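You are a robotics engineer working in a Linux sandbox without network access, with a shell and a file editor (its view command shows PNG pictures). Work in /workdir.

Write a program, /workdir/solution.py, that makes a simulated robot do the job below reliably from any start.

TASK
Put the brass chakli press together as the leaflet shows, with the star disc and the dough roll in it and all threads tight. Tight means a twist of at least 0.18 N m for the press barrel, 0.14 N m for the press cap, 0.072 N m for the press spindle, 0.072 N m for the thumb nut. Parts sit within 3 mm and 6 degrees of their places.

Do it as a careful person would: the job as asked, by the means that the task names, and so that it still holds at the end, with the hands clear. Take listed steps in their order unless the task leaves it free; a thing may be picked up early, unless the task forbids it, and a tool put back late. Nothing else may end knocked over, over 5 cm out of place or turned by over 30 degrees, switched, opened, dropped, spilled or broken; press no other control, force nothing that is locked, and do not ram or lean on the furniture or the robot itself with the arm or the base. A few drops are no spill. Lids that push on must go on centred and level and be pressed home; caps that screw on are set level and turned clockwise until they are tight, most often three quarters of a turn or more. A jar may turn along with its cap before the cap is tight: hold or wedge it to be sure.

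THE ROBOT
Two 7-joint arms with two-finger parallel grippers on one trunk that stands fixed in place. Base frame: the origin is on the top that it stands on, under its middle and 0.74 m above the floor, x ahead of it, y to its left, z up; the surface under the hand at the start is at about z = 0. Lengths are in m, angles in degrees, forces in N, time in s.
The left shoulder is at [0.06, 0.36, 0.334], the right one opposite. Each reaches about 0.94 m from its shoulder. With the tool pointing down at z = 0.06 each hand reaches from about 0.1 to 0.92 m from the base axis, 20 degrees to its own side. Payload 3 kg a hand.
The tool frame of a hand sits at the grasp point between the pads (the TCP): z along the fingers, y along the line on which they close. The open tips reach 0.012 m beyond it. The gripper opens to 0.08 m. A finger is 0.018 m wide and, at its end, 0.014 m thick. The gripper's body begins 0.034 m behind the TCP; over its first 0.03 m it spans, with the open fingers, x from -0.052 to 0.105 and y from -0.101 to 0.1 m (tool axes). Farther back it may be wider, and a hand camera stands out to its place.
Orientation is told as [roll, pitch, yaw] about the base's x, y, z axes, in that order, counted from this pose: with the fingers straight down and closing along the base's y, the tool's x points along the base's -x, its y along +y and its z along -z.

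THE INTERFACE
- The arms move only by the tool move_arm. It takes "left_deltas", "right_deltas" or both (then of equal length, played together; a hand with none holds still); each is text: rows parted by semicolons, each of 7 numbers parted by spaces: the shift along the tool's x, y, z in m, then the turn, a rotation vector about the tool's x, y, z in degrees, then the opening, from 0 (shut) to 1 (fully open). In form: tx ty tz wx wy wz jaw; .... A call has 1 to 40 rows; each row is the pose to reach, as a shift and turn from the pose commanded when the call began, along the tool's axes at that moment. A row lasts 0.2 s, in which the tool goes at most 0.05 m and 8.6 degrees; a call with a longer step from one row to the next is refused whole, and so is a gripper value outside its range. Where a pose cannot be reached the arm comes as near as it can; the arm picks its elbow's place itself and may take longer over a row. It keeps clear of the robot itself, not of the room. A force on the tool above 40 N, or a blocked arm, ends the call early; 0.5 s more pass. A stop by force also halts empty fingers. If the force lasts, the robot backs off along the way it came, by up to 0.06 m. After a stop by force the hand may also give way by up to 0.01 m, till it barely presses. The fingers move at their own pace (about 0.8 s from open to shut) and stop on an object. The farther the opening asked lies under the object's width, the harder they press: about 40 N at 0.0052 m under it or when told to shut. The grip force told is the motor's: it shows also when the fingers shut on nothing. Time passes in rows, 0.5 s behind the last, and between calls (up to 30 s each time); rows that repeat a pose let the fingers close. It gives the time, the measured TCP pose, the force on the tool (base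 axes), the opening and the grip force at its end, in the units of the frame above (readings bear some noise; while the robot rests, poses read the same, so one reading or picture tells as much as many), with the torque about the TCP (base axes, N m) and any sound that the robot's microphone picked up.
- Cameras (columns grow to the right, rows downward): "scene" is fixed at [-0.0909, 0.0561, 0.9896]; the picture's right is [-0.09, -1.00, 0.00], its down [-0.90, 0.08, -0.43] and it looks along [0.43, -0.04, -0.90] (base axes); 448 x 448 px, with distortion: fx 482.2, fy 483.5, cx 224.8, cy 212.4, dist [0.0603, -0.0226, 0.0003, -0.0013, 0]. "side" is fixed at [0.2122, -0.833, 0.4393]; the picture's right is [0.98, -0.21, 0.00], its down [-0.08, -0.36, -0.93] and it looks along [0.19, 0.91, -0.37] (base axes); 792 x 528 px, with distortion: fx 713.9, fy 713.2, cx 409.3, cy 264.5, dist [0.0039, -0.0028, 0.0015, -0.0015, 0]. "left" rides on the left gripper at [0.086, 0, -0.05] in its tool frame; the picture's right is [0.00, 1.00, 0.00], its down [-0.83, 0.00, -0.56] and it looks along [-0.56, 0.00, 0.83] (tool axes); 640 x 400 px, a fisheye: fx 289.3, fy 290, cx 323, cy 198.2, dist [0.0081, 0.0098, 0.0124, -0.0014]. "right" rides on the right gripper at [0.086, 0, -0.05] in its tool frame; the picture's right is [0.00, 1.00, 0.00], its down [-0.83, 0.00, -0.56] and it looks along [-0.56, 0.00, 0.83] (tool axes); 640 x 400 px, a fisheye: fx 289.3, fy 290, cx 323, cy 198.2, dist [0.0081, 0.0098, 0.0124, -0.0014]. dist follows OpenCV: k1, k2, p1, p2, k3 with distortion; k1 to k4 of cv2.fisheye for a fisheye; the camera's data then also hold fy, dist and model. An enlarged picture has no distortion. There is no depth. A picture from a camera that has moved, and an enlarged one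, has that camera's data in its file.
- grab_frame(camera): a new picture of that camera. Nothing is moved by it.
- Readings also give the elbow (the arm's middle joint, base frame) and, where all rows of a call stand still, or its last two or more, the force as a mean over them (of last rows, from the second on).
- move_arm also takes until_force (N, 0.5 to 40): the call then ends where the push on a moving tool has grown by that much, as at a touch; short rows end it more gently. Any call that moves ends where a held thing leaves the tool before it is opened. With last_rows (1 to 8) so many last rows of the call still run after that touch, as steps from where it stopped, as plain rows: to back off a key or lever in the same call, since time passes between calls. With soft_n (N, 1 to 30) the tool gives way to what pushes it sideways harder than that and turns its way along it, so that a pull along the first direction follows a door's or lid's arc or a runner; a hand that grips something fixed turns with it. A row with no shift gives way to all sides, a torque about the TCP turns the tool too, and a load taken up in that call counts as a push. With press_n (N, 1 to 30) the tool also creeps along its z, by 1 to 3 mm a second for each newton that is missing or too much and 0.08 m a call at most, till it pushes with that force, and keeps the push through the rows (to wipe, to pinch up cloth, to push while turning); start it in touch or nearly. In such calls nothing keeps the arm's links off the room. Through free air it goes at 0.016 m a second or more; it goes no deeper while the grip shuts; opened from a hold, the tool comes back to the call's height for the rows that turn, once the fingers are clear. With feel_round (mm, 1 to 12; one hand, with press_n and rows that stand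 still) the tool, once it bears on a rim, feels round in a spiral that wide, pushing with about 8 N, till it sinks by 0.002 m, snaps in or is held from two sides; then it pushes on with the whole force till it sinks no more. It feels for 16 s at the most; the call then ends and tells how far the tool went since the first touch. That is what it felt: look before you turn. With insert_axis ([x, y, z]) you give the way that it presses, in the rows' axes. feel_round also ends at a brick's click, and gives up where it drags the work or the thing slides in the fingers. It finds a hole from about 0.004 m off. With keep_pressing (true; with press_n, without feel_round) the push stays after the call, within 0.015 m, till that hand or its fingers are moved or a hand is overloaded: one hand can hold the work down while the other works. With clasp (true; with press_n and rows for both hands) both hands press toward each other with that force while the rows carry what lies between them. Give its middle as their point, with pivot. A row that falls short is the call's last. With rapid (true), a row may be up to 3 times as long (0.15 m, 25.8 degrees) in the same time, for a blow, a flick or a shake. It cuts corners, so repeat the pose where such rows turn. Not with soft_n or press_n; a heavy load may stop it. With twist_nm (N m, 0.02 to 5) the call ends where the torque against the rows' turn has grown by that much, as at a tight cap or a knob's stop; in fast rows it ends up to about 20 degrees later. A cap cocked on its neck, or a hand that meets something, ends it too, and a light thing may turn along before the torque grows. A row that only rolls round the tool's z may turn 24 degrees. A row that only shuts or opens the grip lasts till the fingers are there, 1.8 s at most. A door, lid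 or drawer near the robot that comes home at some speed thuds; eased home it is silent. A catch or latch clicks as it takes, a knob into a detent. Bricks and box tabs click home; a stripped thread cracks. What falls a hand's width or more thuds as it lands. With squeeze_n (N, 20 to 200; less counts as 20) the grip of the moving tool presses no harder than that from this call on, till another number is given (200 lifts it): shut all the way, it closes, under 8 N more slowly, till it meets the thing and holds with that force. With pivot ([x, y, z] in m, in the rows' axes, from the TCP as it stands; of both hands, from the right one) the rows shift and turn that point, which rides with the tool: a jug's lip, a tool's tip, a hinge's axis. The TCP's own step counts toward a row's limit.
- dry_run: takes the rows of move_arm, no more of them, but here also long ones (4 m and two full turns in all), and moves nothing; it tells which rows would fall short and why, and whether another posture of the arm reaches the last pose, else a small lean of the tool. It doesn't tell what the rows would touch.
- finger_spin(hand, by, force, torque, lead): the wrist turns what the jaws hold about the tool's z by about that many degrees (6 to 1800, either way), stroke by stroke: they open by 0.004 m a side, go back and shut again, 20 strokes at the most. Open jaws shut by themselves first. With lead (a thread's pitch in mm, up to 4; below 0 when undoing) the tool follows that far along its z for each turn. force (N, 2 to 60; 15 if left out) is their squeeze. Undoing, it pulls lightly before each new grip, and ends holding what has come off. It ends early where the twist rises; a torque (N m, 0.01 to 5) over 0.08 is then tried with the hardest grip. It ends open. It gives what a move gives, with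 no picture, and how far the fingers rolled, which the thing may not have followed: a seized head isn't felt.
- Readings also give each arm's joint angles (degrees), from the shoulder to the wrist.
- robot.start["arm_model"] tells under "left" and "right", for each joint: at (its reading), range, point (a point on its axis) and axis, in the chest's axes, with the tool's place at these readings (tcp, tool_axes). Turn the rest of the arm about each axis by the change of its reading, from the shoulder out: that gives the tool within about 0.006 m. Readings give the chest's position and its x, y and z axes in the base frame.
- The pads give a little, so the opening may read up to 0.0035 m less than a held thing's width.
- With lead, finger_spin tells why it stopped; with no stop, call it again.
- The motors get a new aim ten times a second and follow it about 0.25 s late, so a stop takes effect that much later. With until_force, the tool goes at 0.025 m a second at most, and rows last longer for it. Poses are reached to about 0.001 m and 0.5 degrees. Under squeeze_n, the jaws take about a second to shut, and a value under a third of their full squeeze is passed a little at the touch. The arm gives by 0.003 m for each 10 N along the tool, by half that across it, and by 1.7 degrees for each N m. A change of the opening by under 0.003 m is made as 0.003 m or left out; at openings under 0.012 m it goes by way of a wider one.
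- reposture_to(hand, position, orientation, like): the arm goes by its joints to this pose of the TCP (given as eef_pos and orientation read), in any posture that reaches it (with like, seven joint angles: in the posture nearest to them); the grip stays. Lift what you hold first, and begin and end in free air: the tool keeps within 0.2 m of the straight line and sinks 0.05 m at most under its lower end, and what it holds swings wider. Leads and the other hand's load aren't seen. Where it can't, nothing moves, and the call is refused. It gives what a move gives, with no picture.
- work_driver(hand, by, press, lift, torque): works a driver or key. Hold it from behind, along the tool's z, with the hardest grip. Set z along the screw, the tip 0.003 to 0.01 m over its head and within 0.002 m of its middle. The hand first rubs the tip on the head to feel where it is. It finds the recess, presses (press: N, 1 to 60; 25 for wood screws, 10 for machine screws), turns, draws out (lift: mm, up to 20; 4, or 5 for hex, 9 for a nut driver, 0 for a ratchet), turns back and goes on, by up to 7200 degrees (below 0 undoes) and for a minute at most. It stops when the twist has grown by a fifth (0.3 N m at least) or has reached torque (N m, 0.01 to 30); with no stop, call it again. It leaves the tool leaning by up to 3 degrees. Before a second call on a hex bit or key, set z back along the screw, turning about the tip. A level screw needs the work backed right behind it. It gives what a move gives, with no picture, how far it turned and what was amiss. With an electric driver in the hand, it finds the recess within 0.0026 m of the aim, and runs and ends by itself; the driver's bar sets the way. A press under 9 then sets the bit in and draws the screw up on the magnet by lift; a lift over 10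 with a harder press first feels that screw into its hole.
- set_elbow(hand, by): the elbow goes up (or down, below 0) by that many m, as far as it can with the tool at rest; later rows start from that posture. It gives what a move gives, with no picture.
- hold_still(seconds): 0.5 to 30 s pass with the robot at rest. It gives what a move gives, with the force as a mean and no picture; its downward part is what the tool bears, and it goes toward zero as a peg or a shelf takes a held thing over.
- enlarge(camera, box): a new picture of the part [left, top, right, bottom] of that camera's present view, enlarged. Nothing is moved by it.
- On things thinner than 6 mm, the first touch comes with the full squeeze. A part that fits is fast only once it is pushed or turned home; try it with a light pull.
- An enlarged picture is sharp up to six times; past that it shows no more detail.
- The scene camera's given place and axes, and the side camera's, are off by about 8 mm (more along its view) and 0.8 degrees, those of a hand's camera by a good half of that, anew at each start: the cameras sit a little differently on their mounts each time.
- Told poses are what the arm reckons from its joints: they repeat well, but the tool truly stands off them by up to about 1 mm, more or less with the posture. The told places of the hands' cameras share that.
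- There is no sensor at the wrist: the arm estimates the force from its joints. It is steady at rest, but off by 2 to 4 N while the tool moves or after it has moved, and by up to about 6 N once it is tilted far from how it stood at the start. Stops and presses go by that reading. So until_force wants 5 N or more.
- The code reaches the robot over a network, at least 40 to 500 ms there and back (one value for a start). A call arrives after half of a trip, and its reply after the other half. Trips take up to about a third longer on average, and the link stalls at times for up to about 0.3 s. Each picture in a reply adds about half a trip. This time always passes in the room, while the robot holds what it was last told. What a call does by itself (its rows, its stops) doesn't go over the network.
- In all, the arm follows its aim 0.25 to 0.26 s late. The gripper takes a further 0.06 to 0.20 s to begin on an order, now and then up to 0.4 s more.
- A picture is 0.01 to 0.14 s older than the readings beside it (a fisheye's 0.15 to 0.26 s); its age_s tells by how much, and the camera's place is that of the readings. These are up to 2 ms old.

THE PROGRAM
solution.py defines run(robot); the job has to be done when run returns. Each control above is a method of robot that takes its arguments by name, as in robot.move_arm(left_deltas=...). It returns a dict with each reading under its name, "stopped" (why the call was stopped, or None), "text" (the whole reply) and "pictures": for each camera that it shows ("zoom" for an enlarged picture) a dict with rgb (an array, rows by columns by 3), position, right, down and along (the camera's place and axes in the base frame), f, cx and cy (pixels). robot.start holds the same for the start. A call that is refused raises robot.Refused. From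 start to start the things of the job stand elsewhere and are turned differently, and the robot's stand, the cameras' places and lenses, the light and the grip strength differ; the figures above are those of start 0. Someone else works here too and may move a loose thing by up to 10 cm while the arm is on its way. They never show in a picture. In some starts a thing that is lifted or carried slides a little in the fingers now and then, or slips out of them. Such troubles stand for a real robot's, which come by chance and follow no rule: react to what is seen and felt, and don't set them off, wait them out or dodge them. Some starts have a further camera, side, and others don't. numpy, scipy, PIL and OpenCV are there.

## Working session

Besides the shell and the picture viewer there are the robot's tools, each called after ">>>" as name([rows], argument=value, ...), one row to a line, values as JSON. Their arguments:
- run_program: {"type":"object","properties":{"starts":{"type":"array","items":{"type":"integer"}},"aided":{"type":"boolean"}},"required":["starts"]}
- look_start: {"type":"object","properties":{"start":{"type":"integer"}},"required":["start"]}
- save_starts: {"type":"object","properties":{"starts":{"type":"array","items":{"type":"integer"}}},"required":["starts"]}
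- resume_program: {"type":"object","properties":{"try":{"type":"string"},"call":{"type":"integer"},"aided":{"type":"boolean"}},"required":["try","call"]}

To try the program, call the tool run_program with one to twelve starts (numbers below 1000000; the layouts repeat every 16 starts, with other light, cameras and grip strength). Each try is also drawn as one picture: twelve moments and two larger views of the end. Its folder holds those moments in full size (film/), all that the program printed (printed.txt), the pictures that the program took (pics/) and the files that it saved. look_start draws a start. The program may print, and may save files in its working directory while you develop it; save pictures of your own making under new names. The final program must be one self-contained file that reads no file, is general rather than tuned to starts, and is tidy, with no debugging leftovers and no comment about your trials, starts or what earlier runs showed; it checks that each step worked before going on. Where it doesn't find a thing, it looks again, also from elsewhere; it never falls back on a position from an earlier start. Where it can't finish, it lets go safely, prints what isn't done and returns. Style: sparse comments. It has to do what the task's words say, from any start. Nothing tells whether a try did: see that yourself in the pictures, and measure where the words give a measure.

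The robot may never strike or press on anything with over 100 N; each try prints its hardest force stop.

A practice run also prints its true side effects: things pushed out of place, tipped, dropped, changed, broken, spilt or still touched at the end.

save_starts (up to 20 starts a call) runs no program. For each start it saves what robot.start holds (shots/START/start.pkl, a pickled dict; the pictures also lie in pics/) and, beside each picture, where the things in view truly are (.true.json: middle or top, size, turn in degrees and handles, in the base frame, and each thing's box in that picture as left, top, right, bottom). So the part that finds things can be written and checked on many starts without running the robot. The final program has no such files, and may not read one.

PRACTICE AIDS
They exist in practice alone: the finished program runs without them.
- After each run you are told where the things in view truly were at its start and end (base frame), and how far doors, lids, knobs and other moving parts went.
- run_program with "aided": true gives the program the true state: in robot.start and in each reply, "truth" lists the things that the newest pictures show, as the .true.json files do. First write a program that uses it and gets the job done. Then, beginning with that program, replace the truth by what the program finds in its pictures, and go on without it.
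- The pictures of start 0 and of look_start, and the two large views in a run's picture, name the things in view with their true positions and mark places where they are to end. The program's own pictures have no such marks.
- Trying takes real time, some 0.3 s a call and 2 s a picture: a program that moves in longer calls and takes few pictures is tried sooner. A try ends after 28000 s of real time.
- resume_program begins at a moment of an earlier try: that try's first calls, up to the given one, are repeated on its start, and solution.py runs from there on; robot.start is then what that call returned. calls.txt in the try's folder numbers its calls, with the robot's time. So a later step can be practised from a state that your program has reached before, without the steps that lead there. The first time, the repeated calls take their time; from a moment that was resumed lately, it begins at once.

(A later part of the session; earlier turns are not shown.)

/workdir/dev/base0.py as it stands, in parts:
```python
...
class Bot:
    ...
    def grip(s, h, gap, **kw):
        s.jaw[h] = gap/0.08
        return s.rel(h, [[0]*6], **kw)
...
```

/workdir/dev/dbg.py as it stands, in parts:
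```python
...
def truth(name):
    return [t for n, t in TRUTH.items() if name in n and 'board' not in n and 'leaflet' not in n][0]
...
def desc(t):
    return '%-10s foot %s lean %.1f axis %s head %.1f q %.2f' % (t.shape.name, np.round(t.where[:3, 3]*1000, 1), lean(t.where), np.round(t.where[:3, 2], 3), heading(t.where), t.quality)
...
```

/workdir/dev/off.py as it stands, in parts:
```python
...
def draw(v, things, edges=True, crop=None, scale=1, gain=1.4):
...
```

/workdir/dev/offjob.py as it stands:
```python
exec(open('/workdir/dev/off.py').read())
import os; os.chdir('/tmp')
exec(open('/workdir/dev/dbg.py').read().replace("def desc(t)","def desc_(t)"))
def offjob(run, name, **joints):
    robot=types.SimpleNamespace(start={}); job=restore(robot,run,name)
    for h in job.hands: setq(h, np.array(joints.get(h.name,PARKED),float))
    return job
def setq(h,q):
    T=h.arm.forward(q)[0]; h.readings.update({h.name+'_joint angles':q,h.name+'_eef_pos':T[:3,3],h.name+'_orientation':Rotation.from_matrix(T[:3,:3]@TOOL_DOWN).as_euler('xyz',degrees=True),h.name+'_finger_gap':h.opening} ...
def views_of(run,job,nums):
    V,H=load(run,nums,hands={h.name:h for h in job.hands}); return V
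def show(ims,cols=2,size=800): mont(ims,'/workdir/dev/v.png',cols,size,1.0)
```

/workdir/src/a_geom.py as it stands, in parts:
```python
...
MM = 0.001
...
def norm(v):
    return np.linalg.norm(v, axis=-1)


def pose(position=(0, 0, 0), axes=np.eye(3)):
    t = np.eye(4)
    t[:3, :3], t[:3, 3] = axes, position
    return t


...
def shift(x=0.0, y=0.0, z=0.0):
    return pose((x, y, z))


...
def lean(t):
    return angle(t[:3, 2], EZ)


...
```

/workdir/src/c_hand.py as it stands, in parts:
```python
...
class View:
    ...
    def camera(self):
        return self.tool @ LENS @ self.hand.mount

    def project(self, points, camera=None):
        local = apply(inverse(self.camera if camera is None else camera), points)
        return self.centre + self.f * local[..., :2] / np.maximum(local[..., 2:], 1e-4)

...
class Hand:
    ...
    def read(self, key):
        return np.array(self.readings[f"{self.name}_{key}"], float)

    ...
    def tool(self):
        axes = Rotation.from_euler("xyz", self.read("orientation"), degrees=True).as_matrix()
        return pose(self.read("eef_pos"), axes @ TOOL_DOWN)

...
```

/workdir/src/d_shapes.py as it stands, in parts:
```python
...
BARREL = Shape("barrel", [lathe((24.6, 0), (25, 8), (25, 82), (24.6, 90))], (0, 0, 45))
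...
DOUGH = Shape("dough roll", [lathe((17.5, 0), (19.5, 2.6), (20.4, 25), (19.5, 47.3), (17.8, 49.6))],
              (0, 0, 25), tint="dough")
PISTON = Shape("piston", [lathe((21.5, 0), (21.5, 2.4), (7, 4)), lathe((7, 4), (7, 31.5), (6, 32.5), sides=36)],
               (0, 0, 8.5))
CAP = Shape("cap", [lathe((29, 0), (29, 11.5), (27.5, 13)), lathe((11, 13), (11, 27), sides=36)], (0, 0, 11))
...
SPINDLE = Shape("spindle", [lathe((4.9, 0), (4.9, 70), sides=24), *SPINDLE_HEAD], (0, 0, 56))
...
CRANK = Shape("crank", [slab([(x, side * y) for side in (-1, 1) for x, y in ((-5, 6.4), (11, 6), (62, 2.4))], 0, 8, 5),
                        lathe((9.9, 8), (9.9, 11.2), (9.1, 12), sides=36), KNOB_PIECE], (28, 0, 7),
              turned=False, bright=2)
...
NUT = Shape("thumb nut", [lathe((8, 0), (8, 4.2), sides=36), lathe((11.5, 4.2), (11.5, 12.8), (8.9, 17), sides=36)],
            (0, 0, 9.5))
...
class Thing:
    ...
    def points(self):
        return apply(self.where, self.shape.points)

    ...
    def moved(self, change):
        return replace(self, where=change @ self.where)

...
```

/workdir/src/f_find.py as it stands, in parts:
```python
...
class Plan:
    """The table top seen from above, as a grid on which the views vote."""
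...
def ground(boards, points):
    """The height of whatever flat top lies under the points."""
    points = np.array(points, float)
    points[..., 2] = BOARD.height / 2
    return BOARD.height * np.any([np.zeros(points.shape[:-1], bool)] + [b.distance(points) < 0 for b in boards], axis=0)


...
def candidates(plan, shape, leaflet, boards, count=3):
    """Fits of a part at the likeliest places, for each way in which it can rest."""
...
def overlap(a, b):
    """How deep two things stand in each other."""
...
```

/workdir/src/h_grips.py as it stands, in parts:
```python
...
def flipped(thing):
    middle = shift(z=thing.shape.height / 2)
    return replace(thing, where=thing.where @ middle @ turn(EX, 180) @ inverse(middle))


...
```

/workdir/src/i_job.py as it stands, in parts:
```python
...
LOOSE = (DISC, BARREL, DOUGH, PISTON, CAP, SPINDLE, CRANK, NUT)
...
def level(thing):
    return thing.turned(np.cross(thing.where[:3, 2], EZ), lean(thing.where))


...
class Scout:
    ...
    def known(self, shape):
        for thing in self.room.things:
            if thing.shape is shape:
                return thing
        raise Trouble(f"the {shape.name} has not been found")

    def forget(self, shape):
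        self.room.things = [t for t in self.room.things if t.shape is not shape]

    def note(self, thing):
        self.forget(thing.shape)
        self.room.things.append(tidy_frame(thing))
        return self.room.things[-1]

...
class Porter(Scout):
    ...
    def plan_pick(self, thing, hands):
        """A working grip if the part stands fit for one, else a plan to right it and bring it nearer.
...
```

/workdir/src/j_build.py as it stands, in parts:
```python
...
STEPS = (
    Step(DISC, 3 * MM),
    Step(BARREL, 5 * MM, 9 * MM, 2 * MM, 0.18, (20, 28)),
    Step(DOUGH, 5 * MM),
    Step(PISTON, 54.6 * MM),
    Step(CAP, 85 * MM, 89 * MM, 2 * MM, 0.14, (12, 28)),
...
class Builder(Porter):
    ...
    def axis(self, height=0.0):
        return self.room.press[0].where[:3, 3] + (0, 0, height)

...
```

>>> run_program(starts=[4,5,6,7,8,9,10,11,13,14,15,12], aided=true)

```text
start 4: the program ran to its end; ended at 88 s after 66 calls; force stops 0; side effects: none; picture: runs/031_start4/film.png
truly, at the start (base frame, m): press ring middle [0.285, 0.03, 0.007], turned -90.0 degrees; star disc middle [0.365, 0.245, 0.023], turned -90.0 degrees; dough roll middle [0.278, 0.282, 0.033], turned -110.0 degrees; press piston middle [0.249, 0.353, 0.025], turned 41.0 degrees; press crank middle [0.19, -0.248, 0.03], turned 59.0 degrees; press barrel middle [0.325, -0.109, 0.033], turned 25.0 degrees; press cap middle [0.204, -0.097, 0.022], turned 91.0 degrees; press spindle middle [0.36, -0.25, 0.059], turned 90.0 degrees; thumb nut middle [0.394, -0.048, 0.011], turned 2.0 degrees; chakli press leaflet middle [0.549, -0.083, 0.133], turned -84.0 degrees; checked cloth middle [0.521, 0.495, 0.018], its own corners [[0.556, 0.396, 0.001], [0.459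, 0.438, 0.001], [0.415, 0.445, 0.002], [0.58, 0.636, 0.004]], 29% lying open; ribbon disc middle [0.365, 0.315, 0.023], turned -90.0 degrees; sieve disc middle [0.365, 0.175, 0.023], turned -90.0 degrees; white disc board middle [0.305, 0.245, 0.011], turned -90.0 degrees; white crank board middle [0.305, -0.185, 0.022], turned -90.0 degrees
truly, at the end (base frame, m): press ring middle [0.285, 0.03, 0.007], turned -90.0 degrees; star disc middle [0.365, 0.245, 0.023], turned -90.0 degrees; dough roll middle [0.278, 0.282, 0.033], turned -110.0 degrees; press piston middle [0.249, 0.353, 0.025], turned 41.0 degrees; press crank middle [0.19, -0.248, 0.03], turned 59.0 degrees; press barrel middle [0.325, -0.109, 0.033], turned 25.0 degrees; press cap middle [0.204, -0.097, 0.022], turned 91.0 degrees; press spindle middle [0.36, -0.25, 0.059], turned 90.0 degrees; thumb nut middle [0.394, -0.048, 0.011], turned 2.0 degrees; sieve disc middle [0.365, 0.175, 0.023], turned -90.0 degrees; white disc board middle [0.305, 0.245, 0.011], turned -90.0 degrees; white crank board middle [0.305, -0.185, 0.022], turned -90.0 degrees; chakli press leaflet middle [0.549, -0.083, 0.133], turned -84.0 degrees; ribbon disc middle [0.365, 0.315, 0.023], turned -90.0 degrees

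start 5: the program ran to its end; ended at 91 s after 66 calls; force stops 0; side effects: none; picture: runs/031_start5/film.png
truly, at the start (base frame, m): press ring middle [0.285, 0.03, 0.007], turned -90.0 degrees; star disc middle [0.365, 0.245, 0.023], turned -90.0 degrees; dough roll middle [0.277, 0.426, 0.02], turned -4.0 degrees; press piston middle [0.188, 0.284, 0.023], turned -115.0 degrees; press crank middle [0.24, -0.316, 0.022], turned -178.0 degrees; press barrel middle [0.314, -0.081, 0.033], turned -46.0 degrees; press cap middle [0.224, -0.127, 0.022], turned -93.0 degrees; press spindle middle [0.36, -0.25, 0.059], turned 90.0 degrees; thumb nut middle [0.43, -0.132, 0.011], turned -92.0 degrees; chakli press leaflet middle [0.568, -0.035, 0.133], turned -85.0 degrees; white crank board middle [0.305, -0.185, 0.022], turned -90.0 degrees; sieve disc middle [0.365, 0.175, 0.023], turned -90.0 degrees; ribbon disc middle [0.365, 0.315, 0.023], turned -90.0 degrees; white disc board middle [0.305, 0.245, 0.011], turned -90.0 degrees; checked cloth middle [0.521, 0.495, 0.018], its own corners [[0.556, 0.396, 0.001], [0.459, 0.438, 0.001], [0.415, 0.445, 0.002], [0.58, 0.635, 0.004]], 29% lying open
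truly, at the end (base frame, m): press ring middle [0.285, 0.03, 0.007], turned -90.0 degrees; star disc middle [0.365, 0.245, 0.023], turned -90.0 degrees; dough roll middle [0.277, 0.426, 0.02], turned -4.0 degrees; press piston middle [0.188, 0.284, 0.023], turned -115.0 degrees; press crank middle [0.24, -0.316, 0.022], turned -178.0 degrees; press barrel middle [0.314, -0.081, 0.033], turned -46.0 degrees; press cap middle [0.224, -0.127, 0.022], turned -93.0 degrees; press spindle middle [0.36, -0.25, 0.059], turned 90.0 degrees; thumb nut middle [0.43, -0.132, 0.011], turned -92.0 degrees; sieve disc middle [0.365, 0.175, 0.023], turned -90.0 degrees; white disc board middle [0.305, 0.245, 0.011], turned -90.0 degrees; white crank board middle [0.305, -0.185, 0.022], turned -90.0 degrees; chakli press leaflet middle [0.568, -0.035, 0.133], turned -85.0 degrees; ribbon disc middle [0.365, 0.315, 0.023], turned -90.0 degrees

start 6: the program ran to its end; ended at 88 s after 66 calls; force stops 0; side effects: none; picture: runs/031_start6/film.png
truly, at the start (base frame, m): press ring middle [0.235, 0.08, 0.007], turned -90.0 degrees; star disc middle [0.315, 0.295, 0.023], turned -90.0 degrees; dough roll middle [0.205, 0.24, 0.033], turned -90.0 degrees; press piston middle [0.212, 0.301, 0.025], turned -80.0 degrees; press crank middle [0.35, -0.079, 0.03], turned 52.0 degrees; press barrel middle [0.266, -0.211, 0.033], turned -79.0 degrees; press cap middle [0.212, -0.074, 0.022], turned -84.0 degrees; press spindle middle [0.327, -0.171, 0.059], turned 95.0 degrees; thumb nut middle [0.136, -0.126, 0.009], turned -40.0 degrees; chakli press leaflet middle [0.504, 0.048, 0.133], turned -91.0 degrees; sieve disc middle [0.315, 0.225, 0.023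], turned -90.0 degrees; ribbon disc middle [0.315, 0.365, 0.023], turned -90.0 degrees; white disc board middle [0.255, 0.295, 0.011], turned -90.0 degrees; checked cloth middle [0.471, 0.545, 0.018], its own corners [[0.506, 0.446, 0.001], [0.409, 0.488, 0.001], [0.365, 0.495, 0.002], [0.53, 0.685, 0.004]], 29% lying open; white crank board middle [0.266, -0.111, 0.022], turned -85.0 degrees
truly, at the end (base frame, m): press ring middle [0.235, 0.08, 0.007], turned -90.0 degrees; star disc middle [0.315, 0.295, 0.023], turned -90.0 degrees; dough roll middle [0.205, 0.24, 0.033], turned -90.0 degrees; press piston middle [0.212, 0.301, 0.025], turned -80.0 degrees; press crank middle [0.35, -0.079, 0.03], turned 52.0 degrees; press barrel middle [0.266, -0.211, 0.033], turned -79.0 degrees; press cap middle [0.212, -0.074, 0.022], turned -84.0 degrees; press spindle middle [0.327, -0.171, 0.059], turned 95.0 degrees; thumb nut middle [0.136, -0.126, 0.009], turned -40.0 degrees; sieve disc middle [0.315, 0.225, 0.023], turned -90.0 degrees; white crank board middle [0.266, -0.111, 0.022], turned -85.0 degrees; white disc board middle [0.255, 0.295, 0.011], turned -90.0 degrees; chakli press leaflet middle [0.504, 0.048, 0.133], turned -91.0 degrees; ribbon disc middle [0.315, 0.365, 0.023], turned -90.0 degrees

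start 7: the program ran to its end; ended at 102 s after 66 calls; force stops 0; side effects: none; picture: runs/031_start7/film.png
truly, at the start (base frame, m): press ring middle [0.285, 0.03, 0.007], turned -90.0 degrees; star disc middle [0.365, 0.245, 0.023], turned -90.0 degrees; dough roll middle [0.148, 0.254, 0.02], turned 109.0 degrees; press piston middle [0.268, 0.253, 0.025], turned 32.0 degrees; press crank middle [0.27, -0.251, 0.03], turned 30.0 degrees; press barrel middle [0.411, -0.296, 0.033], turned -97.0 degrees; press cap middle [0.226, -0.112, 0.022], turned 58.0 degrees; press spindle middle [0.36, -0.25, 0.059], turned 90.0 degrees; thumb nut middle [0.203, -0.27, 0.017], turned -170.0 degrees; chakli press leaflet middle [0.551, -0.017, 0.133], turned -87.0 degrees; sieve disc middle [0.365, 0.175, 0.023], turned -90.0 degrees; white crank board middle [0.305, -0.185, 0.022], turned -90.0 degrees; ribbon disc middle [0.365, 0.315, 0.023], turned -90.0 degrees; white disc board middle [0.305, 0.245, 0.011], turned -90.0 degrees
truly, at the end (base frame, m): press ring middle [0.285, 0.03, 0.007], turned -90.0 degrees; star disc middle [0.365, 0.245, 0.023], turned -90.0 degrees; dough roll middle [0.148, 0.254, 0.02], turned 109.0 degrees; press piston middle [0.268, 0.253, 0.025], turned 32.0 degrees; press crank middle [0.27, -0.251, 0.03], turned 30.0 degrees; press barrel middle [0.411, -0.296, 0.033], turned -97.0 degrees; press cap middle [0.226, -0.112, 0.022], turned 58.0 degrees; press spindle middle [0.36, -0.25, 0.059], turned 90.0 degrees; thumb nut middle [0.203, -0.27, 0.017], turned -170.0 degrees; sieve disc middle [0.365, 0.175, 0.023], turned -90.0 degrees; white disc board middle [0.305, 0.245, 0.011], turned -90.0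 degrees; white crank board middle [0.305, -0.185, 0.022], turned -90.0 degrees; chakli press leaflet middle [0.551, -0.017, 0.133], turned -87.0 degrees; ribbon disc middle [0.365, 0.315, 0.023], turned -90.0 degrees

start 8: the program ran to its end; ended at 95 s after 66 calls; force stops 0; side effects: none; picture: runs/031_start8/film.png
truly, at the start (base frame, m): press ring middle [0.235, -0.02, 0.007], turned -90.0 degrees; star disc middle [0.315, 0.195, 0.023], turned -90.0 degrees; dough roll middle [0.205, 0.14, 0.033], turned -90.0 degrees; press piston middle [0.244, 0.294, 0.025], turned 51.0 degrees; press crank middle [0.402, -0.187, 0.01], turned -82.0 degrees; press barrel middle [0.233, -0.128, 0.033], turned 107.0 degrees; press cap middle [0.141, -0.216, 0.021], turned -121.0 degrees; press spindle middle [0.31, -0.3, 0.059], turned 90.0 degrees; thumb nut middle [0.332, -0.344, 0.017], turned -171.0 degrees; chakli press leaflet middle [0.518, 0.032, 0.133], turned -91.0 degrees; sieve disc middle [0.315, 0.125, 0.023], turned -90.0 degrees; spice tin leaflet middle [0.529, -0.94, 0.343], turned -90.0 degrees; ribbon disc middle [0.315, 0.265, 0.023], turned -90.0 degrees; white disc board middle [0.255, 0.195, 0.011], turned -90.0 degrees
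truly, at the end (base frame, m): press ring middle [0.235, -0.02, 0.007], turned -90.0 degrees; star disc middle [0.315, 0.195, 0.023], turned -90.0 degrees; dough roll middle [0.205, 0.14, 0.033], turned -90.0 degrees; press piston middle [0.244, 0.294, 0.025], turned 51.0 degrees; press crank middle [0.402, -0.187, 0.01], turned -82.0 degrees; press barrel middle [0.233, -0.128, 0.033], turned 107.0 degrees; press cap middle [0.141, -0.216, 0.021], turned -121.0 degrees; press spindle middle [0.31, -0.3, 0.059], turned 90.0 degrees; thumb nut middle [0.332, -0.344, 0.017], turned -171.0 degrees; sieve disc middle [0.315, 0.125, 0.023], turned -90.0 degrees; white crank board middle [0.255, -0.235, 0.022], turned -90.0 degrees; white disc board middle [0.255, 0.195, 0.011], turned -90.0 degrees; chakli press leaflet middle [0.518, 0.032, 0.133], turned -91.0 degrees; ribbon disc middle [0.315, 0.265, 0.023], turned -90.0 degrees

start 9: the program ran to its end; ended at 94 s after 66 calls; force stops 0; side effects: none; picture: runs/031_start9/film.png
truly, at the start (base frame, m): press ring middle [0.285, 0.03, 0.007], turned -90.0 degrees; star disc middle [0.365, 0.245, 0.023], turned -90.0 degrees; dough roll middle [0.212, 0.251, 0.033], turned 168.0 degrees; press piston middle [0.284, 0.273, 0.025], turned -36.0 degrees; press crank middle [0.306, -0.337, 0.01], turned -173.0 degrees; press barrel middle [0.4, -0.101, 0.033], turned -60.0 degrees; press cap middle [0.232, -0.165, 0.022], turned -161.0 degrees; press spindle middle [0.36, -0.25, 0.059], turned 90.0 degrees; thumb nut middle [0.436, -0.169, 0.011], turned 97.0 degrees; chakli press leaflet middle [0.569, 0.067, 0.133], turned -91.0 degrees; sieve disc middle [0.365, 0.175, 0.023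], turned -90.0 degrees; white crank board middle [0.305, -0.185, 0.022], turned -90.0 degrees; ribbon disc middle [0.365, 0.315, 0.023], turned -90.0 degrees; white disc board middle [0.305, 0.245, 0.011], turned -90.0 degrees; checked cloth middle [0.521, 0.495, 0.018], its own corners [[0.556, 0.396, 0.001], [0.459, 0.438, 0.001], [0.415, 0.445, 0.002], [0.58, 0.636, 0.004]], 29% lying open
truly, at the end (base frame, m): press ring middle [0.285, 0.03, 0.007], turned -90.0 degrees; star disc middle [0.365, 0.245, 0.023], turned -90.0 degrees; dough roll middle [0.212, 0.251, 0.033], turned 168.0 degrees; press piston middle [0.284, 0.273, 0.025], turned -36.0 degrees; press crank middle [0.306, -0.337, 0.01], turned -173.0 degrees; press barrel middle [0.4, -0.101, 0.033], turned -60.0 degrees; press cap middle [0.232, -0.165, 0.022], turned -161.0 degrees; press spindle middle [0.36, -0.25, 0.059], turned 90.0 degrees; thumb nut middle [0.436, -0.169, 0.011], turned 97.0 degrees; sieve disc middle [0.365, 0.175, 0.023], turned -90.0 degrees; white crank board middle [0.305, -0.185, 0.022], turned -90.0 degrees; white disc board middle [0.305, 0.245, 0.011], turned -90.0 degrees; chakli press leaflet middle [0.569, 0.067, 0.133], turned -91.0 degrees; ribbon disc middle [0.365, 0.315, 0.023], turned -90.0 degrees

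start 10: the program ran to its end; ended at 88 s after 66 calls; force stops 0; side effects: none; picture: runs/031_start10/film.png
truly, at the start (base frame, m): press ring middle [0.285, -0.02, 0.007], turned -90.0 degrees; star disc middle [0.365, 0.195, 0.023], turned -90.0 degrees; dough roll middle [0.128, 0.213, 0.02], turned -105.0 degrees; press piston middle [0.282, 0.327, 0.021], turned 81.0 degrees; press crank middle [0.215, -0.272, 0.03], turned -19.0 degrees; press barrel middle [0.401, -0.203, 0.033], turned 16.0 degrees; press cap middle [0.198, -0.155, 0.022], turned 20.0 degrees; press spindle middle [0.36, -0.3, 0.059], turned 90.0 degrees; thumb nut middle [0.331, -0.153, 0.017], turned 64.0 degrees; chakli press leaflet middle [0.581, -0.002, 0.133], turned -90.0 degrees; white crank board middle [0.305, -0.235, 0.022], turned -90.0 degrees; sieve disc middle [0.365, 0.125, 0.023], turned -90.0 degrees; ribbon disc middle [0.365, 0.265, 0.023], turned -90.0 degrees; white disc board middle [0.305, 0.195, 0.011], turned -90.0 degrees
truly, at the end (base frame, m): press ring middle [0.285, -0.02, 0.007], turned -90.0 degrees; star disc middle [0.365, 0.195, 0.023], turned -90.0 degrees; dough roll middle [0.128, 0.213, 0.02], turned -105.0 degrees; press piston middle [0.282, 0.327, 0.021], turned 81.0 degrees; press crank middle [0.215, -0.272, 0.03], turned -19.0 degrees; press barrel middle [0.401, -0.203, 0.033], turned 16.0 degrees; press cap middle [0.198, -0.155, 0.022], turned 20.0 degrees; press spindle middle [0.36, -0.3, 0.059], turned 90.0 degrees; thumb nut middle [0.331, -0.153, 0.017], turned 64.0 degrees; sieve disc middle [0.365, 0.125, 0.023], turned -90.0 degrees; white disc board middle [0.305, 0.195, 0.011], turned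 -90.0 degrees; white crank board middle [0.305, -0.235, 0.022], turned -90.0 degrees; chakli press leaflet middle [0.581, -0.002, 0.133], turned -90.0 degrees; ribbon disc middle [0.365, 0.265, 0.023], turned -90.0 degrees

start 11: the program ran to its end; ended at 108 s after 66 calls; force stops 0; side effects: none; picture: runs/031_start11/film.png
truly, at the start (base frame, m): press ring middle [0.235, -0.02, 0.007], turned -90.0 degrees; star disc middle [0.315, 0.195, 0.023], turned -90.0 degrees; dough roll middle [0.237, 0.372, 0.02], turned 12.0 degrees; press piston middle [0.139, 0.222, 0.023], turned -35.0 degrees; press crank middle [0.251, -0.318, 0.03], turned -50.0 degrees; press barrel middle [0.404, -0.268, 0.025], turned -1.0 degrees; press cap middle [0.154, -0.234, 0.022], turned 151.0 degrees; press spindle middle [0.31, -0.3, 0.059], turned 90.0 degrees; thumb nut middle [0.158, -0.167, 0.017], turned 31.0 degrees; chakli press leaflet middle [0.525, -0.074, 0.133], turned -92.0 degrees; sieve disc middle [0.315, 0.125, 0.023], turned -90.0 degrees; white crank board middle [0.255, -0.235, 0.022], turned -90.0 degrees; ribbon disc middle [0.315, 0.265, 0.023], turned -90.0 degrees; white disc board middle [0.255, 0.195, 0.011], turned -90.0 degrees
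truly, at the end (base frame, m): press ring middle [0.235, -0.02, 0.007], turned -90.0 degrees; star disc middle [0.315, 0.195, 0.023], turned -90.0 degrees; dough roll middle [0.237, 0.372, 0.02], turned 12.0 degrees; press piston middle [0.139, 0.222, 0.023], turned -35.0 degrees; press crank middle [0.251, -0.318, 0.03], turned -50.0 degrees; press barrel middle [0.404, -0.268, 0.025], turned -1.0 degrees; press cap middle [0.154, -0.234, 0.022], turned 151.0 degrees; press spindle middle [0.31, -0.3, 0.059], turned 90.0 degrees; thumb nut middle [0.158, -0.167, 0.017], turned 31.0 degrees; sieve disc middle [0.315, 0.125, 0.023], turned -90.0 degrees; white disc board middle [0.255, 0.195, 0.011], turned -90.0 degrees; white crank board middle [0.255, -0.235, 0.022], turned -90.0 degrees; chakli press leaflet middle [0.525, -0.074, 0.133], turned -92.0 degrees; ribbon disc middle [0.315, 0.265, 0.023], turned -90.0 degrees

start 13: the program ran to its end; ended at 94 s after 66 calls; force stops 0; side effects: none; picture: runs/031_start13/film.png
truly, at the start (base frame, m): press ring middle [0.285, 0.03, 0.007], turned -90.0 degrees; star disc middle [0.365, 0.245, 0.023], turned -90.0 degrees; dough roll middle [0.255, 0.19, 0.033], turned -90.0 degrees; press piston middle [0.226, 0.339, 0.025], turned 167.0 degrees; press crank middle [0.331, -0.285, 0.03], turned 6.0 degrees; press barrel middle [0.377, -0.064, 0.033], turned 62.0 degrees; press cap middle [0.237, -0.122, 0.022], turned -155.0 degrees; press spindle middle [0.383, -0.239, 0.059], turned 90.0 degrees; thumb nut middle [0.316, -0.312, 0.009], turned -175.0 degrees; chakli press leaflet middle [0.567, 0.012, 0.133], turned -87.0 degrees; white crank board middle [0.328, -0.173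, 0.022], turned -90.0 degrees; sieve disc middle [0.365, 0.175, 0.023], turned -90.0 degrees; ribbon disc middle [0.365, 0.315, 0.023], turned -90.0 degrees
truly, at the end (base frame, m): press ring middle [0.285, 0.03, 0.007], turned -90.0 degrees; star disc middle [0.365, 0.245, 0.023], turned -90.0 degrees; dough roll middle [0.255, 0.19, 0.033], turned -90.0 degrees; press piston middle [0.226, 0.339, 0.025], turned 167.0 degrees; press crank middle [0.331, -0.285, 0.03], turned 6.0 degrees; press barrel middle [0.377, -0.064, 0.033], turned 62.0 degrees; press cap middle [0.237, -0.122, 0.022], turned -155.0 degrees; press spindle middle [0.383, -0.239, 0.059], turned 90.0 degrees; thumb nut middle [0.316, -0.312, 0.009], turned -175.0 degrees; sieve disc middle [0.365, 0.175, 0.023], turned -90.0 degrees; white crank board middle [0.328, -0.173, 0.022], turned -90.0 degrees; white disc board middle [0.305, 0.245, 0.011], turned -90.0 degrees; chakli press leaflet middle [0.567, 0.012, 0.133], turned -87.0 degrees; ribbon disc middle [0.365, 0.315, 0.023], turned -90.0 degrees

start 14: the program ran to its end; ended at 107 s after 66 calls; force stops 0; side effects: none; picture: runs/031_start14/film.png
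truly, at the start (base frame, m): press ring middle [0.285, -0.07, 0.007], turned -90.0 degrees; star disc middle [0.365, 0.145, 0.023], turned -90.0 degrees; dough roll middle [0.27, 0.313, 0.025], turned -158.0 degrees; press piston middle [0.287, 0.217, 0.025], turned -64.0 degrees; press crank middle [0.256, -0.366, 0.03], turned -23.0 degrees; press barrel middle [0.373, -0.194, 0.033], turned 17.0 degrees; press cap middle [0.268, -0.187, 0.022], turned -111.0 degrees; press spindle middle [0.36, -0.349, 0.059], turned 90.0 degrees; thumb nut middle [0.409, -0.327, 0.017], turned -123.0 degrees; chakli press leaflet middle [0.558, -0.115, 0.133], turned -94.0 degrees; sieve disc middle [0.365, 0.075, 0.023], turned -90.0 degrees; ribbon disc middle [0.365, 0.215, 0.023], turned -90.0 degrees; white disc board middle [0.305, 0.145, 0.011], turned -90.0 degrees; white crank board middle [0.305, -0.284, 0.022], turned -90.0 degrees
truly, at the end (base frame, m): press ring middle [0.285, -0.07, 0.007], turned -90.0 degrees; star disc middle [0.365, 0.145, 0.023], turned -90.0 degrees; dough roll middle [0.27, 0.313, 0.025], turned -158.0 degrees; press piston middle [0.287, 0.217, 0.025], turned -64.0 degrees; press crank middle [0.256, -0.366, 0.03], turned -23.0 degrees; press barrel middle [0.373, -0.194, 0.033], turned 17.0 degrees; press cap middle [0.268, -0.187, 0.022], turned -111.0 degrees; press spindle middle [0.36, -0.349, 0.059], turned 90.0 degrees; thumb nut middle [0.409, -0.327, 0.017], turned -123.0 degrees; sieve disc middle [0.365, 0.075, 0.023], turned -90.0 degrees; white disc board middle [0.305, 0.145, 0.011], turned -90.0 degrees; white crank board middle [0.305, -0.284, 0.022], turned -90.0 degrees; chakli press leaflet middle [0.558,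 -0.115, 0.133], turned -94.0 degrees; ribbon disc middle [0.365, 0.215, 0.023], turned -90.0 degrees

start 15: the program ran to its end; ended at 109 s after 66 calls; force stops 0; side effects: none; picture: runs/031_start15/film.png
truly, at the start (base frame, m): press ring middle [0.285, 0.03, 0.007], turned -90.0 degrees; star disc middle [0.365, 0.245, 0.023], turned -90.0 degrees; dough roll middle [0.289, 0.276, 0.033], turned -126.0 degrees; press piston middle [0.258, 0.35, 0.025], turned 113.0 degrees; press crank middle [0.284, -0.261, 0.03], turned -104.0 degrees; press barrel middle [0.389, -0.196, 0.033], turned 29.0 degrees; press cap middle [0.212, -0.132, 0.022], turned 146.0 degrees; press spindle middle [0.36, -0.25, 0.059], turned 90.0 degrees; thumb nut middle [0.293, -0.125, 0.017], turned 106.0 degrees; chakli press leaflet middle [0.537, 0.094, 0.133], turned -91.0 degrees; white crank board middle [0.305, -0.185, 0.022], turned -90.0 degrees; sieve disc middle [0.365, 0.175, 0.023], turned -90.0 degrees; ribbon disc middle [0.365, 0.315, 0.023], turned -90.0 degrees; white disc board middle [0.305, 0.245, 0.011], turned -90.0 degrees; checked cloth middle [0.521, 0.495, 0.018], its own corners [[0.556, 0.396, 0.001], [0.459, 0.438, 0.001], [0.415, 0.445, 0.002], [0.58, 0.636, 0.004]], 29% lying open
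truly, at the end (base frame, m): press ring middle [0.285, 0.03, 0.007], turned -90.0 degrees; star disc middle [0.365, 0.245, 0.023], turned -90.0 degrees; dough roll middle [0.289, 0.276, 0.033], turned -126.0 degrees; press piston middle [0.258, 0.35, 0.025], turned 113.0 degrees; press crank middle [0.284, -0.261, 0.03], turned -104.0 degrees; press barrel middle [0.389, -0.196, 0.033], turned 29.0 degrees; press cap middle [0.212, -0.132, 0.022], turned 146.0 degrees; press spindle middle [0.36, -0.25, 0.059], turned 90.0 degrees; thumb nut middle [0.293, -0.125, 0.017], turned 106.0 degrees; sieve disc middle [0.365, 0.175, 0.023], turned -90.0 degrees; white disc board middle [0.305, 0.245, 0.011], turned -90.0 degrees; white crank board middle [0.305, -0.185, 0.022], turned -90.0 degrees; chakli press leaflet middle [0.537, 0.094, 0.133], turned -91.0 degrees; ribbon disc middle [0.365, 0.315, 0.023], turned -90.0 degrees

start 12: the program ran to its end; ended at 94 s after 66 calls; force stops 0; side effects: none; picture: runs/031_start12/film.png
truly, at the start (base frame, m): press ring middle [0.285, 0.03, 0.007], turned -90.0 degrees; star disc middle [0.365, 0.245, 0.023], turned -90.0 degrees; dough roll middle [0.279, 0.235, 0.033], turned 11.0 degrees; press piston middle [0.229, 0.332, 0.025], turned -54.0 degrees; press crank middle [0.401, -0.197, 0.03], turned 25.0 degrees; press barrel middle [0.387, -0.121, 0.033], turned 62.0 degrees; press cap middle [0.245, -0.13, 0.022], turned 158.0 degrees; press spindle middle [0.36, -0.25, 0.059], turned 90.0 degrees; thumb nut middle [0.228, -0.23, 0.017], turned -64.0 degrees; chakli press leaflet middle [0.581, 0.002, 0.133], turned -91.0 degrees; sieve disc middle [0.365, 0.175, 0.023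], turned -90.0 degrees; white crank board middle [0.305, -0.185, 0.022], turned -90.0 degrees; ribbon disc middle [0.365, 0.315, 0.023], turned -90.0 degrees; white disc board middle [0.305, 0.245, 0.011], turned -90.0 degrees
truly, at the end (base frame, m): press ring middle [0.285, 0.03, 0.007], turned -90.0 degrees; star disc middle [0.365, 0.245, 0.023], turned -90.0 degrees; dough roll middle [0.279, 0.235, 0.033], turned 11.0 degrees; press piston middle [0.229, 0.332, 0.025], turned -54.0 degrees; press crank middle [0.401, -0.197, 0.03], turned 25.0 degrees; press barrel middle [0.387, -0.121, 0.033], turned 62.0 degrees; press cap middle [0.245, -0.13, 0.022], turned 158.0 degrees; press spindle middle [0.36, -0.25, 0.059], turned 90.0 degrees; thumb nut middle [0.228, -0.23, 0.017], turned -64.0 degrees; sieve disc middle [0.365, 0.175, 0.023], turned -90.0 degrees; white crank board middle [0.305, -0.185, 0.022], turned -90.0 degrees; white disc board middle [0.305, 0.245, 0.011], turned -90.0 degrees; chakli press leaflet middle [0.581, 0.002, 0.133], turned -91.0 degrees; ribbon disc middle [0.365, 0.315, 0.023], turned -90.0 degrees
```

```bash
cd /workdir && cat > dev/planall.py <<'EOF'
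exec(open('/workdir/dev/offjob.py').read())
RUNS={s:('028' if s<4 else '031')+'_start%d'%s for s in range(16)}
sel=[int(a) for a in sys.argv[1:]] or range(16)
for s in sel:
    job=offjob(RUNS[s],'known'); room=job.room; out=[]
    for shape in LOOSE:
        t0=time.process_time(); txt=''
        try:
            for _ in range(4):
                t=job.known(shape)
                if lean(t.where)<6 and shape is not SPINDLE: t=job.note(level(t))
                if shape is BARREL and _==0 and 0: t=job.note(flipped(t))
                thing,pick,place,post=job.plan_pick(t,job.hands); job.busy=pick.hand
                txt+='%s(%d°,s%d,c%.1f)'%(pick.hand.name[0].upper(),lean(t.where),pick.grip.slant,pick.cost)
                if place is None: break
                th=Thing(shape,place); th=level(th) if lean(place)<45 else th
                job.note(th.moved(shift(z=ground(room.boards,th.middle)-th.points[:,2].min()))); txt+='>[%d,%d,%d°]'%(*(1000*place[:2,3]),lean(place))
        except Trouble as e: txt+='!!!'+str(e)
        job.forget(shape)
        st=[x for x in STEPS if x.shape is shape][0]; room.press.append(Thing(shape,pose(job.axis(st.seat))))
        out.append('%s:%s'%(shape.name.split()[0],txt)+('' if time.process_time()-t0<5 else ' %.0fs'%(time.process_time()-t0)))
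    print(s,' '.join(out),flush=True)
EOF
(python3 dev/planall.py 0 1 2 3 4 5 6 7 > /tmp/pa1.txt 2>&1 & python3 dev/planall.py 8 9 10 11 12 13 14 15 > /tmp/pa2.txt 2>&1; wait); cat /tmp/pa1.txt /tmp/pa2.txt; grep -l TROUBLE runs/031*/log.txt
```

```text
0 star:R(0°,s0,c1.0) barrel:R(89°,s65,c0.6)>[309,-99,0°]R(0°,s0,c2.1) dough:R(0°,s0,c1.2) piston:R(0°,s-20,c0.7)>[190,180,0°]R(0°,s0,c1.3) cap:L(8°,s0,c4.9) spindle:L(0°,s0,c2.3) crank:L(0°,s0,c4.2) thumb:!!!the thumb nut cannot be taken where it lies
1 star:R(0°,s0,c0.7) barrel:R(95°,s65,c1.4)>[289,-239,0°]L(0°,s-25,c1.1)>[289,-239,0°]L(0°,s-25,c0.6)>[289,-239,0°]L(0°,s-25,c0.6)>[289,-239,0°] 6s dough:R(0°,s0,c1.7) piston:R(0°,s-10,c3.2)>[249,280,0°]R(0°,s0,c0.5) cap:R(0°,s0,c2.2) spindle:R(0°,s0,c1.3) crank:!!!the crank has not been found thumb:!!!the thumb nut cannot be taken where it lies
2 star:R(0°,s0,c0.4) barrel:!!!the barrel cannot be taken where it lies dough:R(0°,s0,c0.5) piston:R(0°,s0,c0.9) cap:R(0°,s0,c3.4) spindle:L(0°,s0,c2.2) crank:L(9°,s-25,c0.6)>[235,-115,0°]L(0°,s0,c3.2) thumb:!!!the thumb nut cannot be taken where it lies
3 star:R(0°,s0,c0.5) barrel:L(89°,s-60,c2.6)>[333,-118,4°]L(0°,s0,c1.5) dough:R(0°,s0,c1.6) piston:R(0°,s0,c0.5) cap:L(0°,s0,c3.9) spindle:L(0°,s0,c1.7) crank:!!!the crank has not been found thumb:!!!the thumb nut cannot be taken where it lies
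4 star:R(0°,s0,c0.4) barrel:R(90°,s-55,c0.4)>[329,-139,0°]R(0°,s0,c2.0) dough:R(0°,s0,c0.5) piston:R(0°,s0,c1.4) cap:L(0°,s0,c4.0) spindle:L(0°,s0,c1.7) crank:L(0°,s-5,c0.4)>[235,-164,0°]L(0°,s0,c5.3) thumb:!!!the thumb nut cannot be taken where it lies
5 star:R(0°,s0,c0.4) barrel:R(90°,s65,c0.6)>[329,-119,0°]R(0°,s0,c1.5) dough:R(93°,s65,c1.4)>[229,160,0°]R(0°,s0,c0.4) piston:R(21°,s-35,c2.1)>[230,159,4°]R(0°,s0,c0.4) cap:L(0°,s0,c3.8) spindle:L(0°,s0,c1.7) crank:L(0°,s-20,c0.6)>[277,-147,0°]L(0°,s0,c3.3) thumb:!!!the thumb nut cannot be taken where it lies
6 star:R(0°,s0,c0.5) barrel:L(90°,s-60,c2.4)>[273,-298,4°]L(0°,s0,c3.5) dough:R(0°,s0,c0.9) piston:R(0°,s-10,c0.6)>[190,220,0°]R(0°,s0,c0.5) cap:R(0°,s0,c4.7) spindle:R(0°,s0,c2.8) crank:R(9°,s20,c0.5)>[289,-87,0°]R(0°,s0,c3.3) thumb:!!!the thumb nut cannot be taken where it lies
7 star:R(0°,s0,c0.4) barrel:!!!the barrel cannot be taken where it lies dough:R(92°,s65,c1.1)>[349,-139,0°]R(0°,s0,c1.4) piston:R(0°,s0,c0.4) cap:L(0°,s0,c3.8) spindle:L(0°,s0,c1.6) crank:!!!the crank has not been found thumb:!!!the thumb nut cannot be taken where it lies
8 star:R(0°,s0,c2.1) barrel:R(90°,s65,c0.9)>[269,-159,0°]L(0°,s0,c1.6) dough:R(0°,s0,c2.9) piston:R(0°,s0,c2.2) cap:L(15°,s35,c5.3)>[211,-159,9°]L(0°,s0,c2.9) spindle:L(0°,s0,c1.3) crank:R(82°,s75,c4.7)>[237,-204,9°]L(0°,s0,c5.3) thumb:L(0°,s0,c3.5)>[329,-199,0°]L(0°,s0,c2.6)
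9 star:R(0°,s0,c0.4) barrel:R(89°,s-55,c1.3)>[349,-119,0°]R(0°,s0,c1.0) dough:R(0°,s0,c0.4) piston:R(0°,s0,c0.5) cap:L(0°,s0,c3.8) spindle:L(0°,s0,c1.7) crank:!!!the crank cannot be taken where it lies thumb:!!!the thumb nut cannot be taken where it lies
10 star:R(0°,s0,c1.4) barrel:R(90°,s-60,c2.1)>[391,-76,4°]L(0°,s0,c0.9) dough:R(93°,s65,c1.1)>[229,140,0°]R(0°,s0,c1.4) piston:R(13°,s0,c2.4) cap:L(0°,s0,c3.1) spindle:L(0°,s0,c0.7) crank:L(0°,s-5,c0.5)>[222,-232,0°]L(0°,s0,c2.4) thumb:L(0°,s0,c2.9)
11 star:R(0°,s0,c2.1) barrel:!!!the barrel cannot be taken where it lies dough:!!!the dough roll cannot be taken where it lies piston:R(21°,s55,c1.3)>[190,120,0°]R(0°,s0,c2.5) cap:!!!the cap cannot be taken where it lies spindle:L(0°,s0,c1.8) crank:!!!the crank has not been found thumb:!!!the thumb nut cannot be taken where it lies
12 star:R(0°,s0,c0.4) barrel:R(89°,s65,c0.6)>[389,-19,0°]R(0°,s0,c0.2) dough:R(0°,s0,c0.4) piston:R(0°,s-15,c0.8)>[249,180,0°]R(0°,s0,c0.4) cap:L(0°,s0,c3.8) spindle:L(0°,s0,c1.7) crank:L(0°,s0,c0.4)>[325,-133,0°]L(0°,s0,c3.5) thumb:L(6°,s0,c3.7)
13 star:R(0°,s0,c0.4) barrel:R(90°,s65,c0.6)>[369,-99,0°]R(0°,s0,c0.4) dough:R(0°,s0,c0.4) piston:R(0°,s-20,c0.8)>[229,160,0°]R(0°,s0,c0.4) cap:L(0°,s0,c3.8) spindle:L(0°,s0,c1.6) crank:L(0°,s0,c3.7) thumb:!!!the thumb nut cannot be taken where it lies
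14 star:L(0°,s0,c1.6) barrel:L(89°,s-60,c1.8)>[231,76,4°]R(0°,s0,c2.9) dough:R(0°,s0,c2.6) piston:R(0°,s0,c2.5) cap:L(0°,s0,c2.6) spindle:L(0°,s0,c0.7) crank:L(0°,s-10,c1.0)>[225,-245,0°]L(0°,s-15,c0.5)>[250,-200,0°]L(0°,s0,c2.2) 8s thumb:R(12°,s25,c5.1)>[371,-199,9°]L(0°,s0,c4.2)
15 star:R(0°,s0,c0.4) barrel:R(89°,s70,c2.5)>[369,-156,4°]R(0°,s0,c1.2) dough:R(0°,s0,c0.5) piston:R(0°,s0,c1.1) cap:L(0°,s0,c3.9) spindle:L(0°,s0,c1.7) crank:!!!the crank has not been found thumb:R(12°,s0,c4.5)
```

```bash
cd /workdir && cat > dev/t20.py <<'EOF'
exec(open('/workdir/dev/offjob.py').read())
RUNS={s:('028' if s<4 else '031')+'_start%d'%s for s in range(16)}
for s in range(16):
    job=offjob(RUNS[s],'known'); out=[]
    for shape,key in ((BARREL,'barrel'),(DOUGH,'dough'),(PISTON,'piston'),(CAP,'cap'),(CRANK,'press crank'),(NUT,'nut')):
        t=truth(key)
        try: k=job.known(shape); d='%d°,q%.1f,%dmm'%(lean(k.where),k.quality,1000*norm((k.middle-t['centre'])[:2]))
        except Trouble: d='NONE'
        out.append('%s[t%d z%d-%d|%s]'%(key[-5:],t['tilt'],*(1000*np.array(t['foot_top_z'])),d))
    print(s,' '.join(out))
EOF
python3 dev/t20.py
```

```text
0 arrel[t90 z8-58|89°,q0.9,0mm] dough[t0 z8-58|0°,q1.0,0mm] iston[t0 z8-41|0°,q1.0,1mm] cap[t11 z-2-39|8°,q0.8,1mm] crank[t0 z8-51|3°,q0.7,1mm] nut[t0 z8-25|34°,q0.8,0mm]
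1 arrel[t84 z-10-70|95°,q0.9,0mm] dough[t0 z8-58|0°,q0.9,0mm] iston[t0 z8-41|0°,q0.9,1mm] cap[t0 z8-35|0°,q0.9,0mm] crank[t0 z8-51|NONE] nut[t0 z0-17|2°,q0.6,132mm]
2 arrel[t90 z-2-52|89°,q0.9,0mm] dough[t0 z8-58|0°,q1.0,0mm] iston[t0 z8-41|1°,q1.0,0mm] cap[t0 z8-35|0°,q0.8,0mm] crank[t11 z0-53|9°,q0.7,2mm] nut[t0 z8-25|40°,q0.8,0mm]
3 arrel[t90 z8-58|89°,q0.8,0mm] dough[t0 z8-58|0°,q1.0,0mm] iston[t0 z8-41|0°,q0.9,0mm] cap[t0 z8-35|0°,q0.6,1mm] crank[t0 z8-51|NONE] nut[t90 z-3-25|89°,q0.8,0mm]
4 arrel[t90 z8-58|90°,q0.9,1mm] dough[t0 z8-58|0°,q1.0,0mm] iston[t0 z8-41|1°,q1.0,0mm] cap[t0 z8-35|2°,q0.8,1mm] crank[t0 z8-51|1°,q0.8,1mm] nut[t90 z-3-25|101°,q0.7,1mm]
5 arrel[t90 z8-58|90°,q0.8,0mm] dough[t94 z-9-49|93°,q1.0,0mm] iston[t22 z-3-49|21°,q0.9,2mm] cap[t0 z8-35|0°,q0.7,0mm] crank[t0 z0-43|5°,q0.6,2mm] nut[t90 z-3-25|89°,q0.8,1mm]
6 arrel[t90 z8-58|90°,q0.9,1mm] dough[t0 z8-58|0°,q0.9,0mm] iston[t0 z8-41|0°,q0.9,0mm] cap[t0 z8-35|1°,q0.7,0mm] crank[t0 z8-51|9°,q0.7,0mm] nut[t0 z0-17|94°,q0.8,1mm]
7 arrel[t90 z8-58|90°,q0.9,0mm] dough[t94 z-3-44|92°,q0.9,1mm] iston[t0 z8-41|0°,q0.9,0mm] cap[t0 z8-35|0°,q0.7,0mm] crank[t0 z8-51|NONE] nut[t0 z8-25|86°,q0.8,0mm]
8 arrel[t90 z3-62|90°,q0.9,0mm] dough[t0 z8-58|0°,q0.9,0mm] iston[t0 z8-41|0°,q1.0,0mm] cap[t16 z-3-45|15°,q0.9,1mm] crank[t88 z-2-21|82°,q0.8,13mm] nut[t0 z8-25|4°,q0.8,0mm]
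9 arrel[t90 z8-58|89°,q0.9,1mm] dough[t0 z8-58|0°,q1.0,0mm] iston[t0 z8-41|0°,q0.9,1mm] cap[t0 z8-35|0°,q0.7,0mm] crank[t88 z-2-21|87°,q0.7,15mm] nut[t90 z-3-25|89°,q0.9,1mm]
10 arrel[t90 z8-58|90°,q0.9,0mm] dough[t94 z-7-47|93°,q1.0,0mm] iston[t14 z-1-43|13°,q0.9,1mm] cap[t0 z8-35|0°,q0.8,0mm] crank[t0 z8-51|4°,q0.6,2mm] nut[t0 z8-25|5°,q0.9,0mm]
11 arrel[t90 z-2-52|89°,q0.8,0mm] dough[t94 z-9-49|90°,q1.0,1mm] iston[t23 z-3-50|21°,q0.9,2mm] cap[t0 z8-35|0°,q0.9,0mm] crank[t0 z8-51|NONE] nut[t0 z8-25|93°,q0.9,0mm]
12 arrel[t90 z8-58|89°,q0.8,1mm] dough[t0 z8-58|0°,q0.9,0mm] iston[t0 z8-41|0°,q1.0,0mm] cap[t0 z8-35|0°,q0.8,0mm] crank[t0 z8-51|0°,q0.7,1mm] nut[t0 z8-25|6°,q0.9,1mm]
13 arrel[t90 z8-58|90°,q0.8,1mm] dough[t0 z8-58|0°,q1.0,0mm] iston[t0 z8-41|0°,q1.0,0mm] cap[t0 z8-35|1°,q0.7,0mm] crank[t0 z8-51|3°,q0.6,2mm] nut[t0 z0-17|171°,q0.5,26mm]
14 arrel[t90 z8-58|89°,q0.8,1mm] dough[t0 z0-50|0°,q0.9,0mm] iston[t0 z8-41|0°,q1.0,0mm] cap[t0 z8-35|1°,q0.8,0mm] crank[t0 z8-51|1°,q0.8,2mm] nut[t0 z8-25|12°,q0.8,0mm]
15 arrel[t90 z8-58|89°,q0.8,0mm] dough[t0 z8-58|0°,q1.0,0mm] iston[t0 z8-41|0°,q1.0,0mm] cap[t0 z8-35|0°,q0.7,0mm] crank[t0 z8-51|NONE] nut[t0 z8-25|12°,q0.9,0mm]
```

```bash
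cd /workdir && cat > dev/t21.py <<'EOF'
exec(open('/workdir/dev/offjob.py').read())
RUNS={s:('028' if s<4 else '031')+'_start%d'%s for s in range(16)}
def near_views(s,job):
    V=views_of(RUNS[s],job,None)
    return [v for v in V if v.f>250 and v.tool[2,3]>0.3 and v.f>np.min([w.f for w in V])*1.3]
if __name__=='__main__':
  ims=[]
  for s in map(int,sys.argv[1:]):
    job=offjob(RUNS[s],'known'); room=job.room; V=near_views(s,job)
    print(s,len(V),[int(v.f) for v in V],[v.rgb.shape for v in V][:1],truth('press crank')['centre'],truth('press crank')['yaw'])
    plan=Plan(V,(0.07,-0.5),(0.56,0.56),2.5*MM)
    C=candidates(plan,CRANK,room.leaflet,room.boards)
    c0=np.array(truth('press crank')['centre'])
    C=sorted([c for c in C if norm((c.middle-c0)[:2])<0.03],key=lambda c:-c.quality)
    for c in C[:3]: print('  ',desc(c),[ (t.shape.name,round(overlap(c,t),3)) for t in room.things if overlap(c,t)>0.002])
    for v in V[3:6]:
        p=v.project(c0).astype(int); im=draw(v,C[:1],False); r=int(v.f*0.07/norm(c0-v.camera[:3,3]))
        ims.append(cv2.getRectSubPix(im,(2*r,2*r),(float(p[0]),float(p[1]))))
  show(ims,3,330)
EOF
python3 dev/t21.py 1 3 7
```

```text
1 6 [529, 525, 527, 528, 529, 528] [(640, 640, 3)] [0.227, -0.101, 0.03] 18.0
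3 6 [531, 528, 529, 531, 525, 528] [(640, 640, 3)] [0.252, -0.252, 0.03] -11.0
7 6 [529, 529, 529, 530, 528, 528] [(640, 640, 3)] [0.27, -0.251, 0.03] 30.0
```

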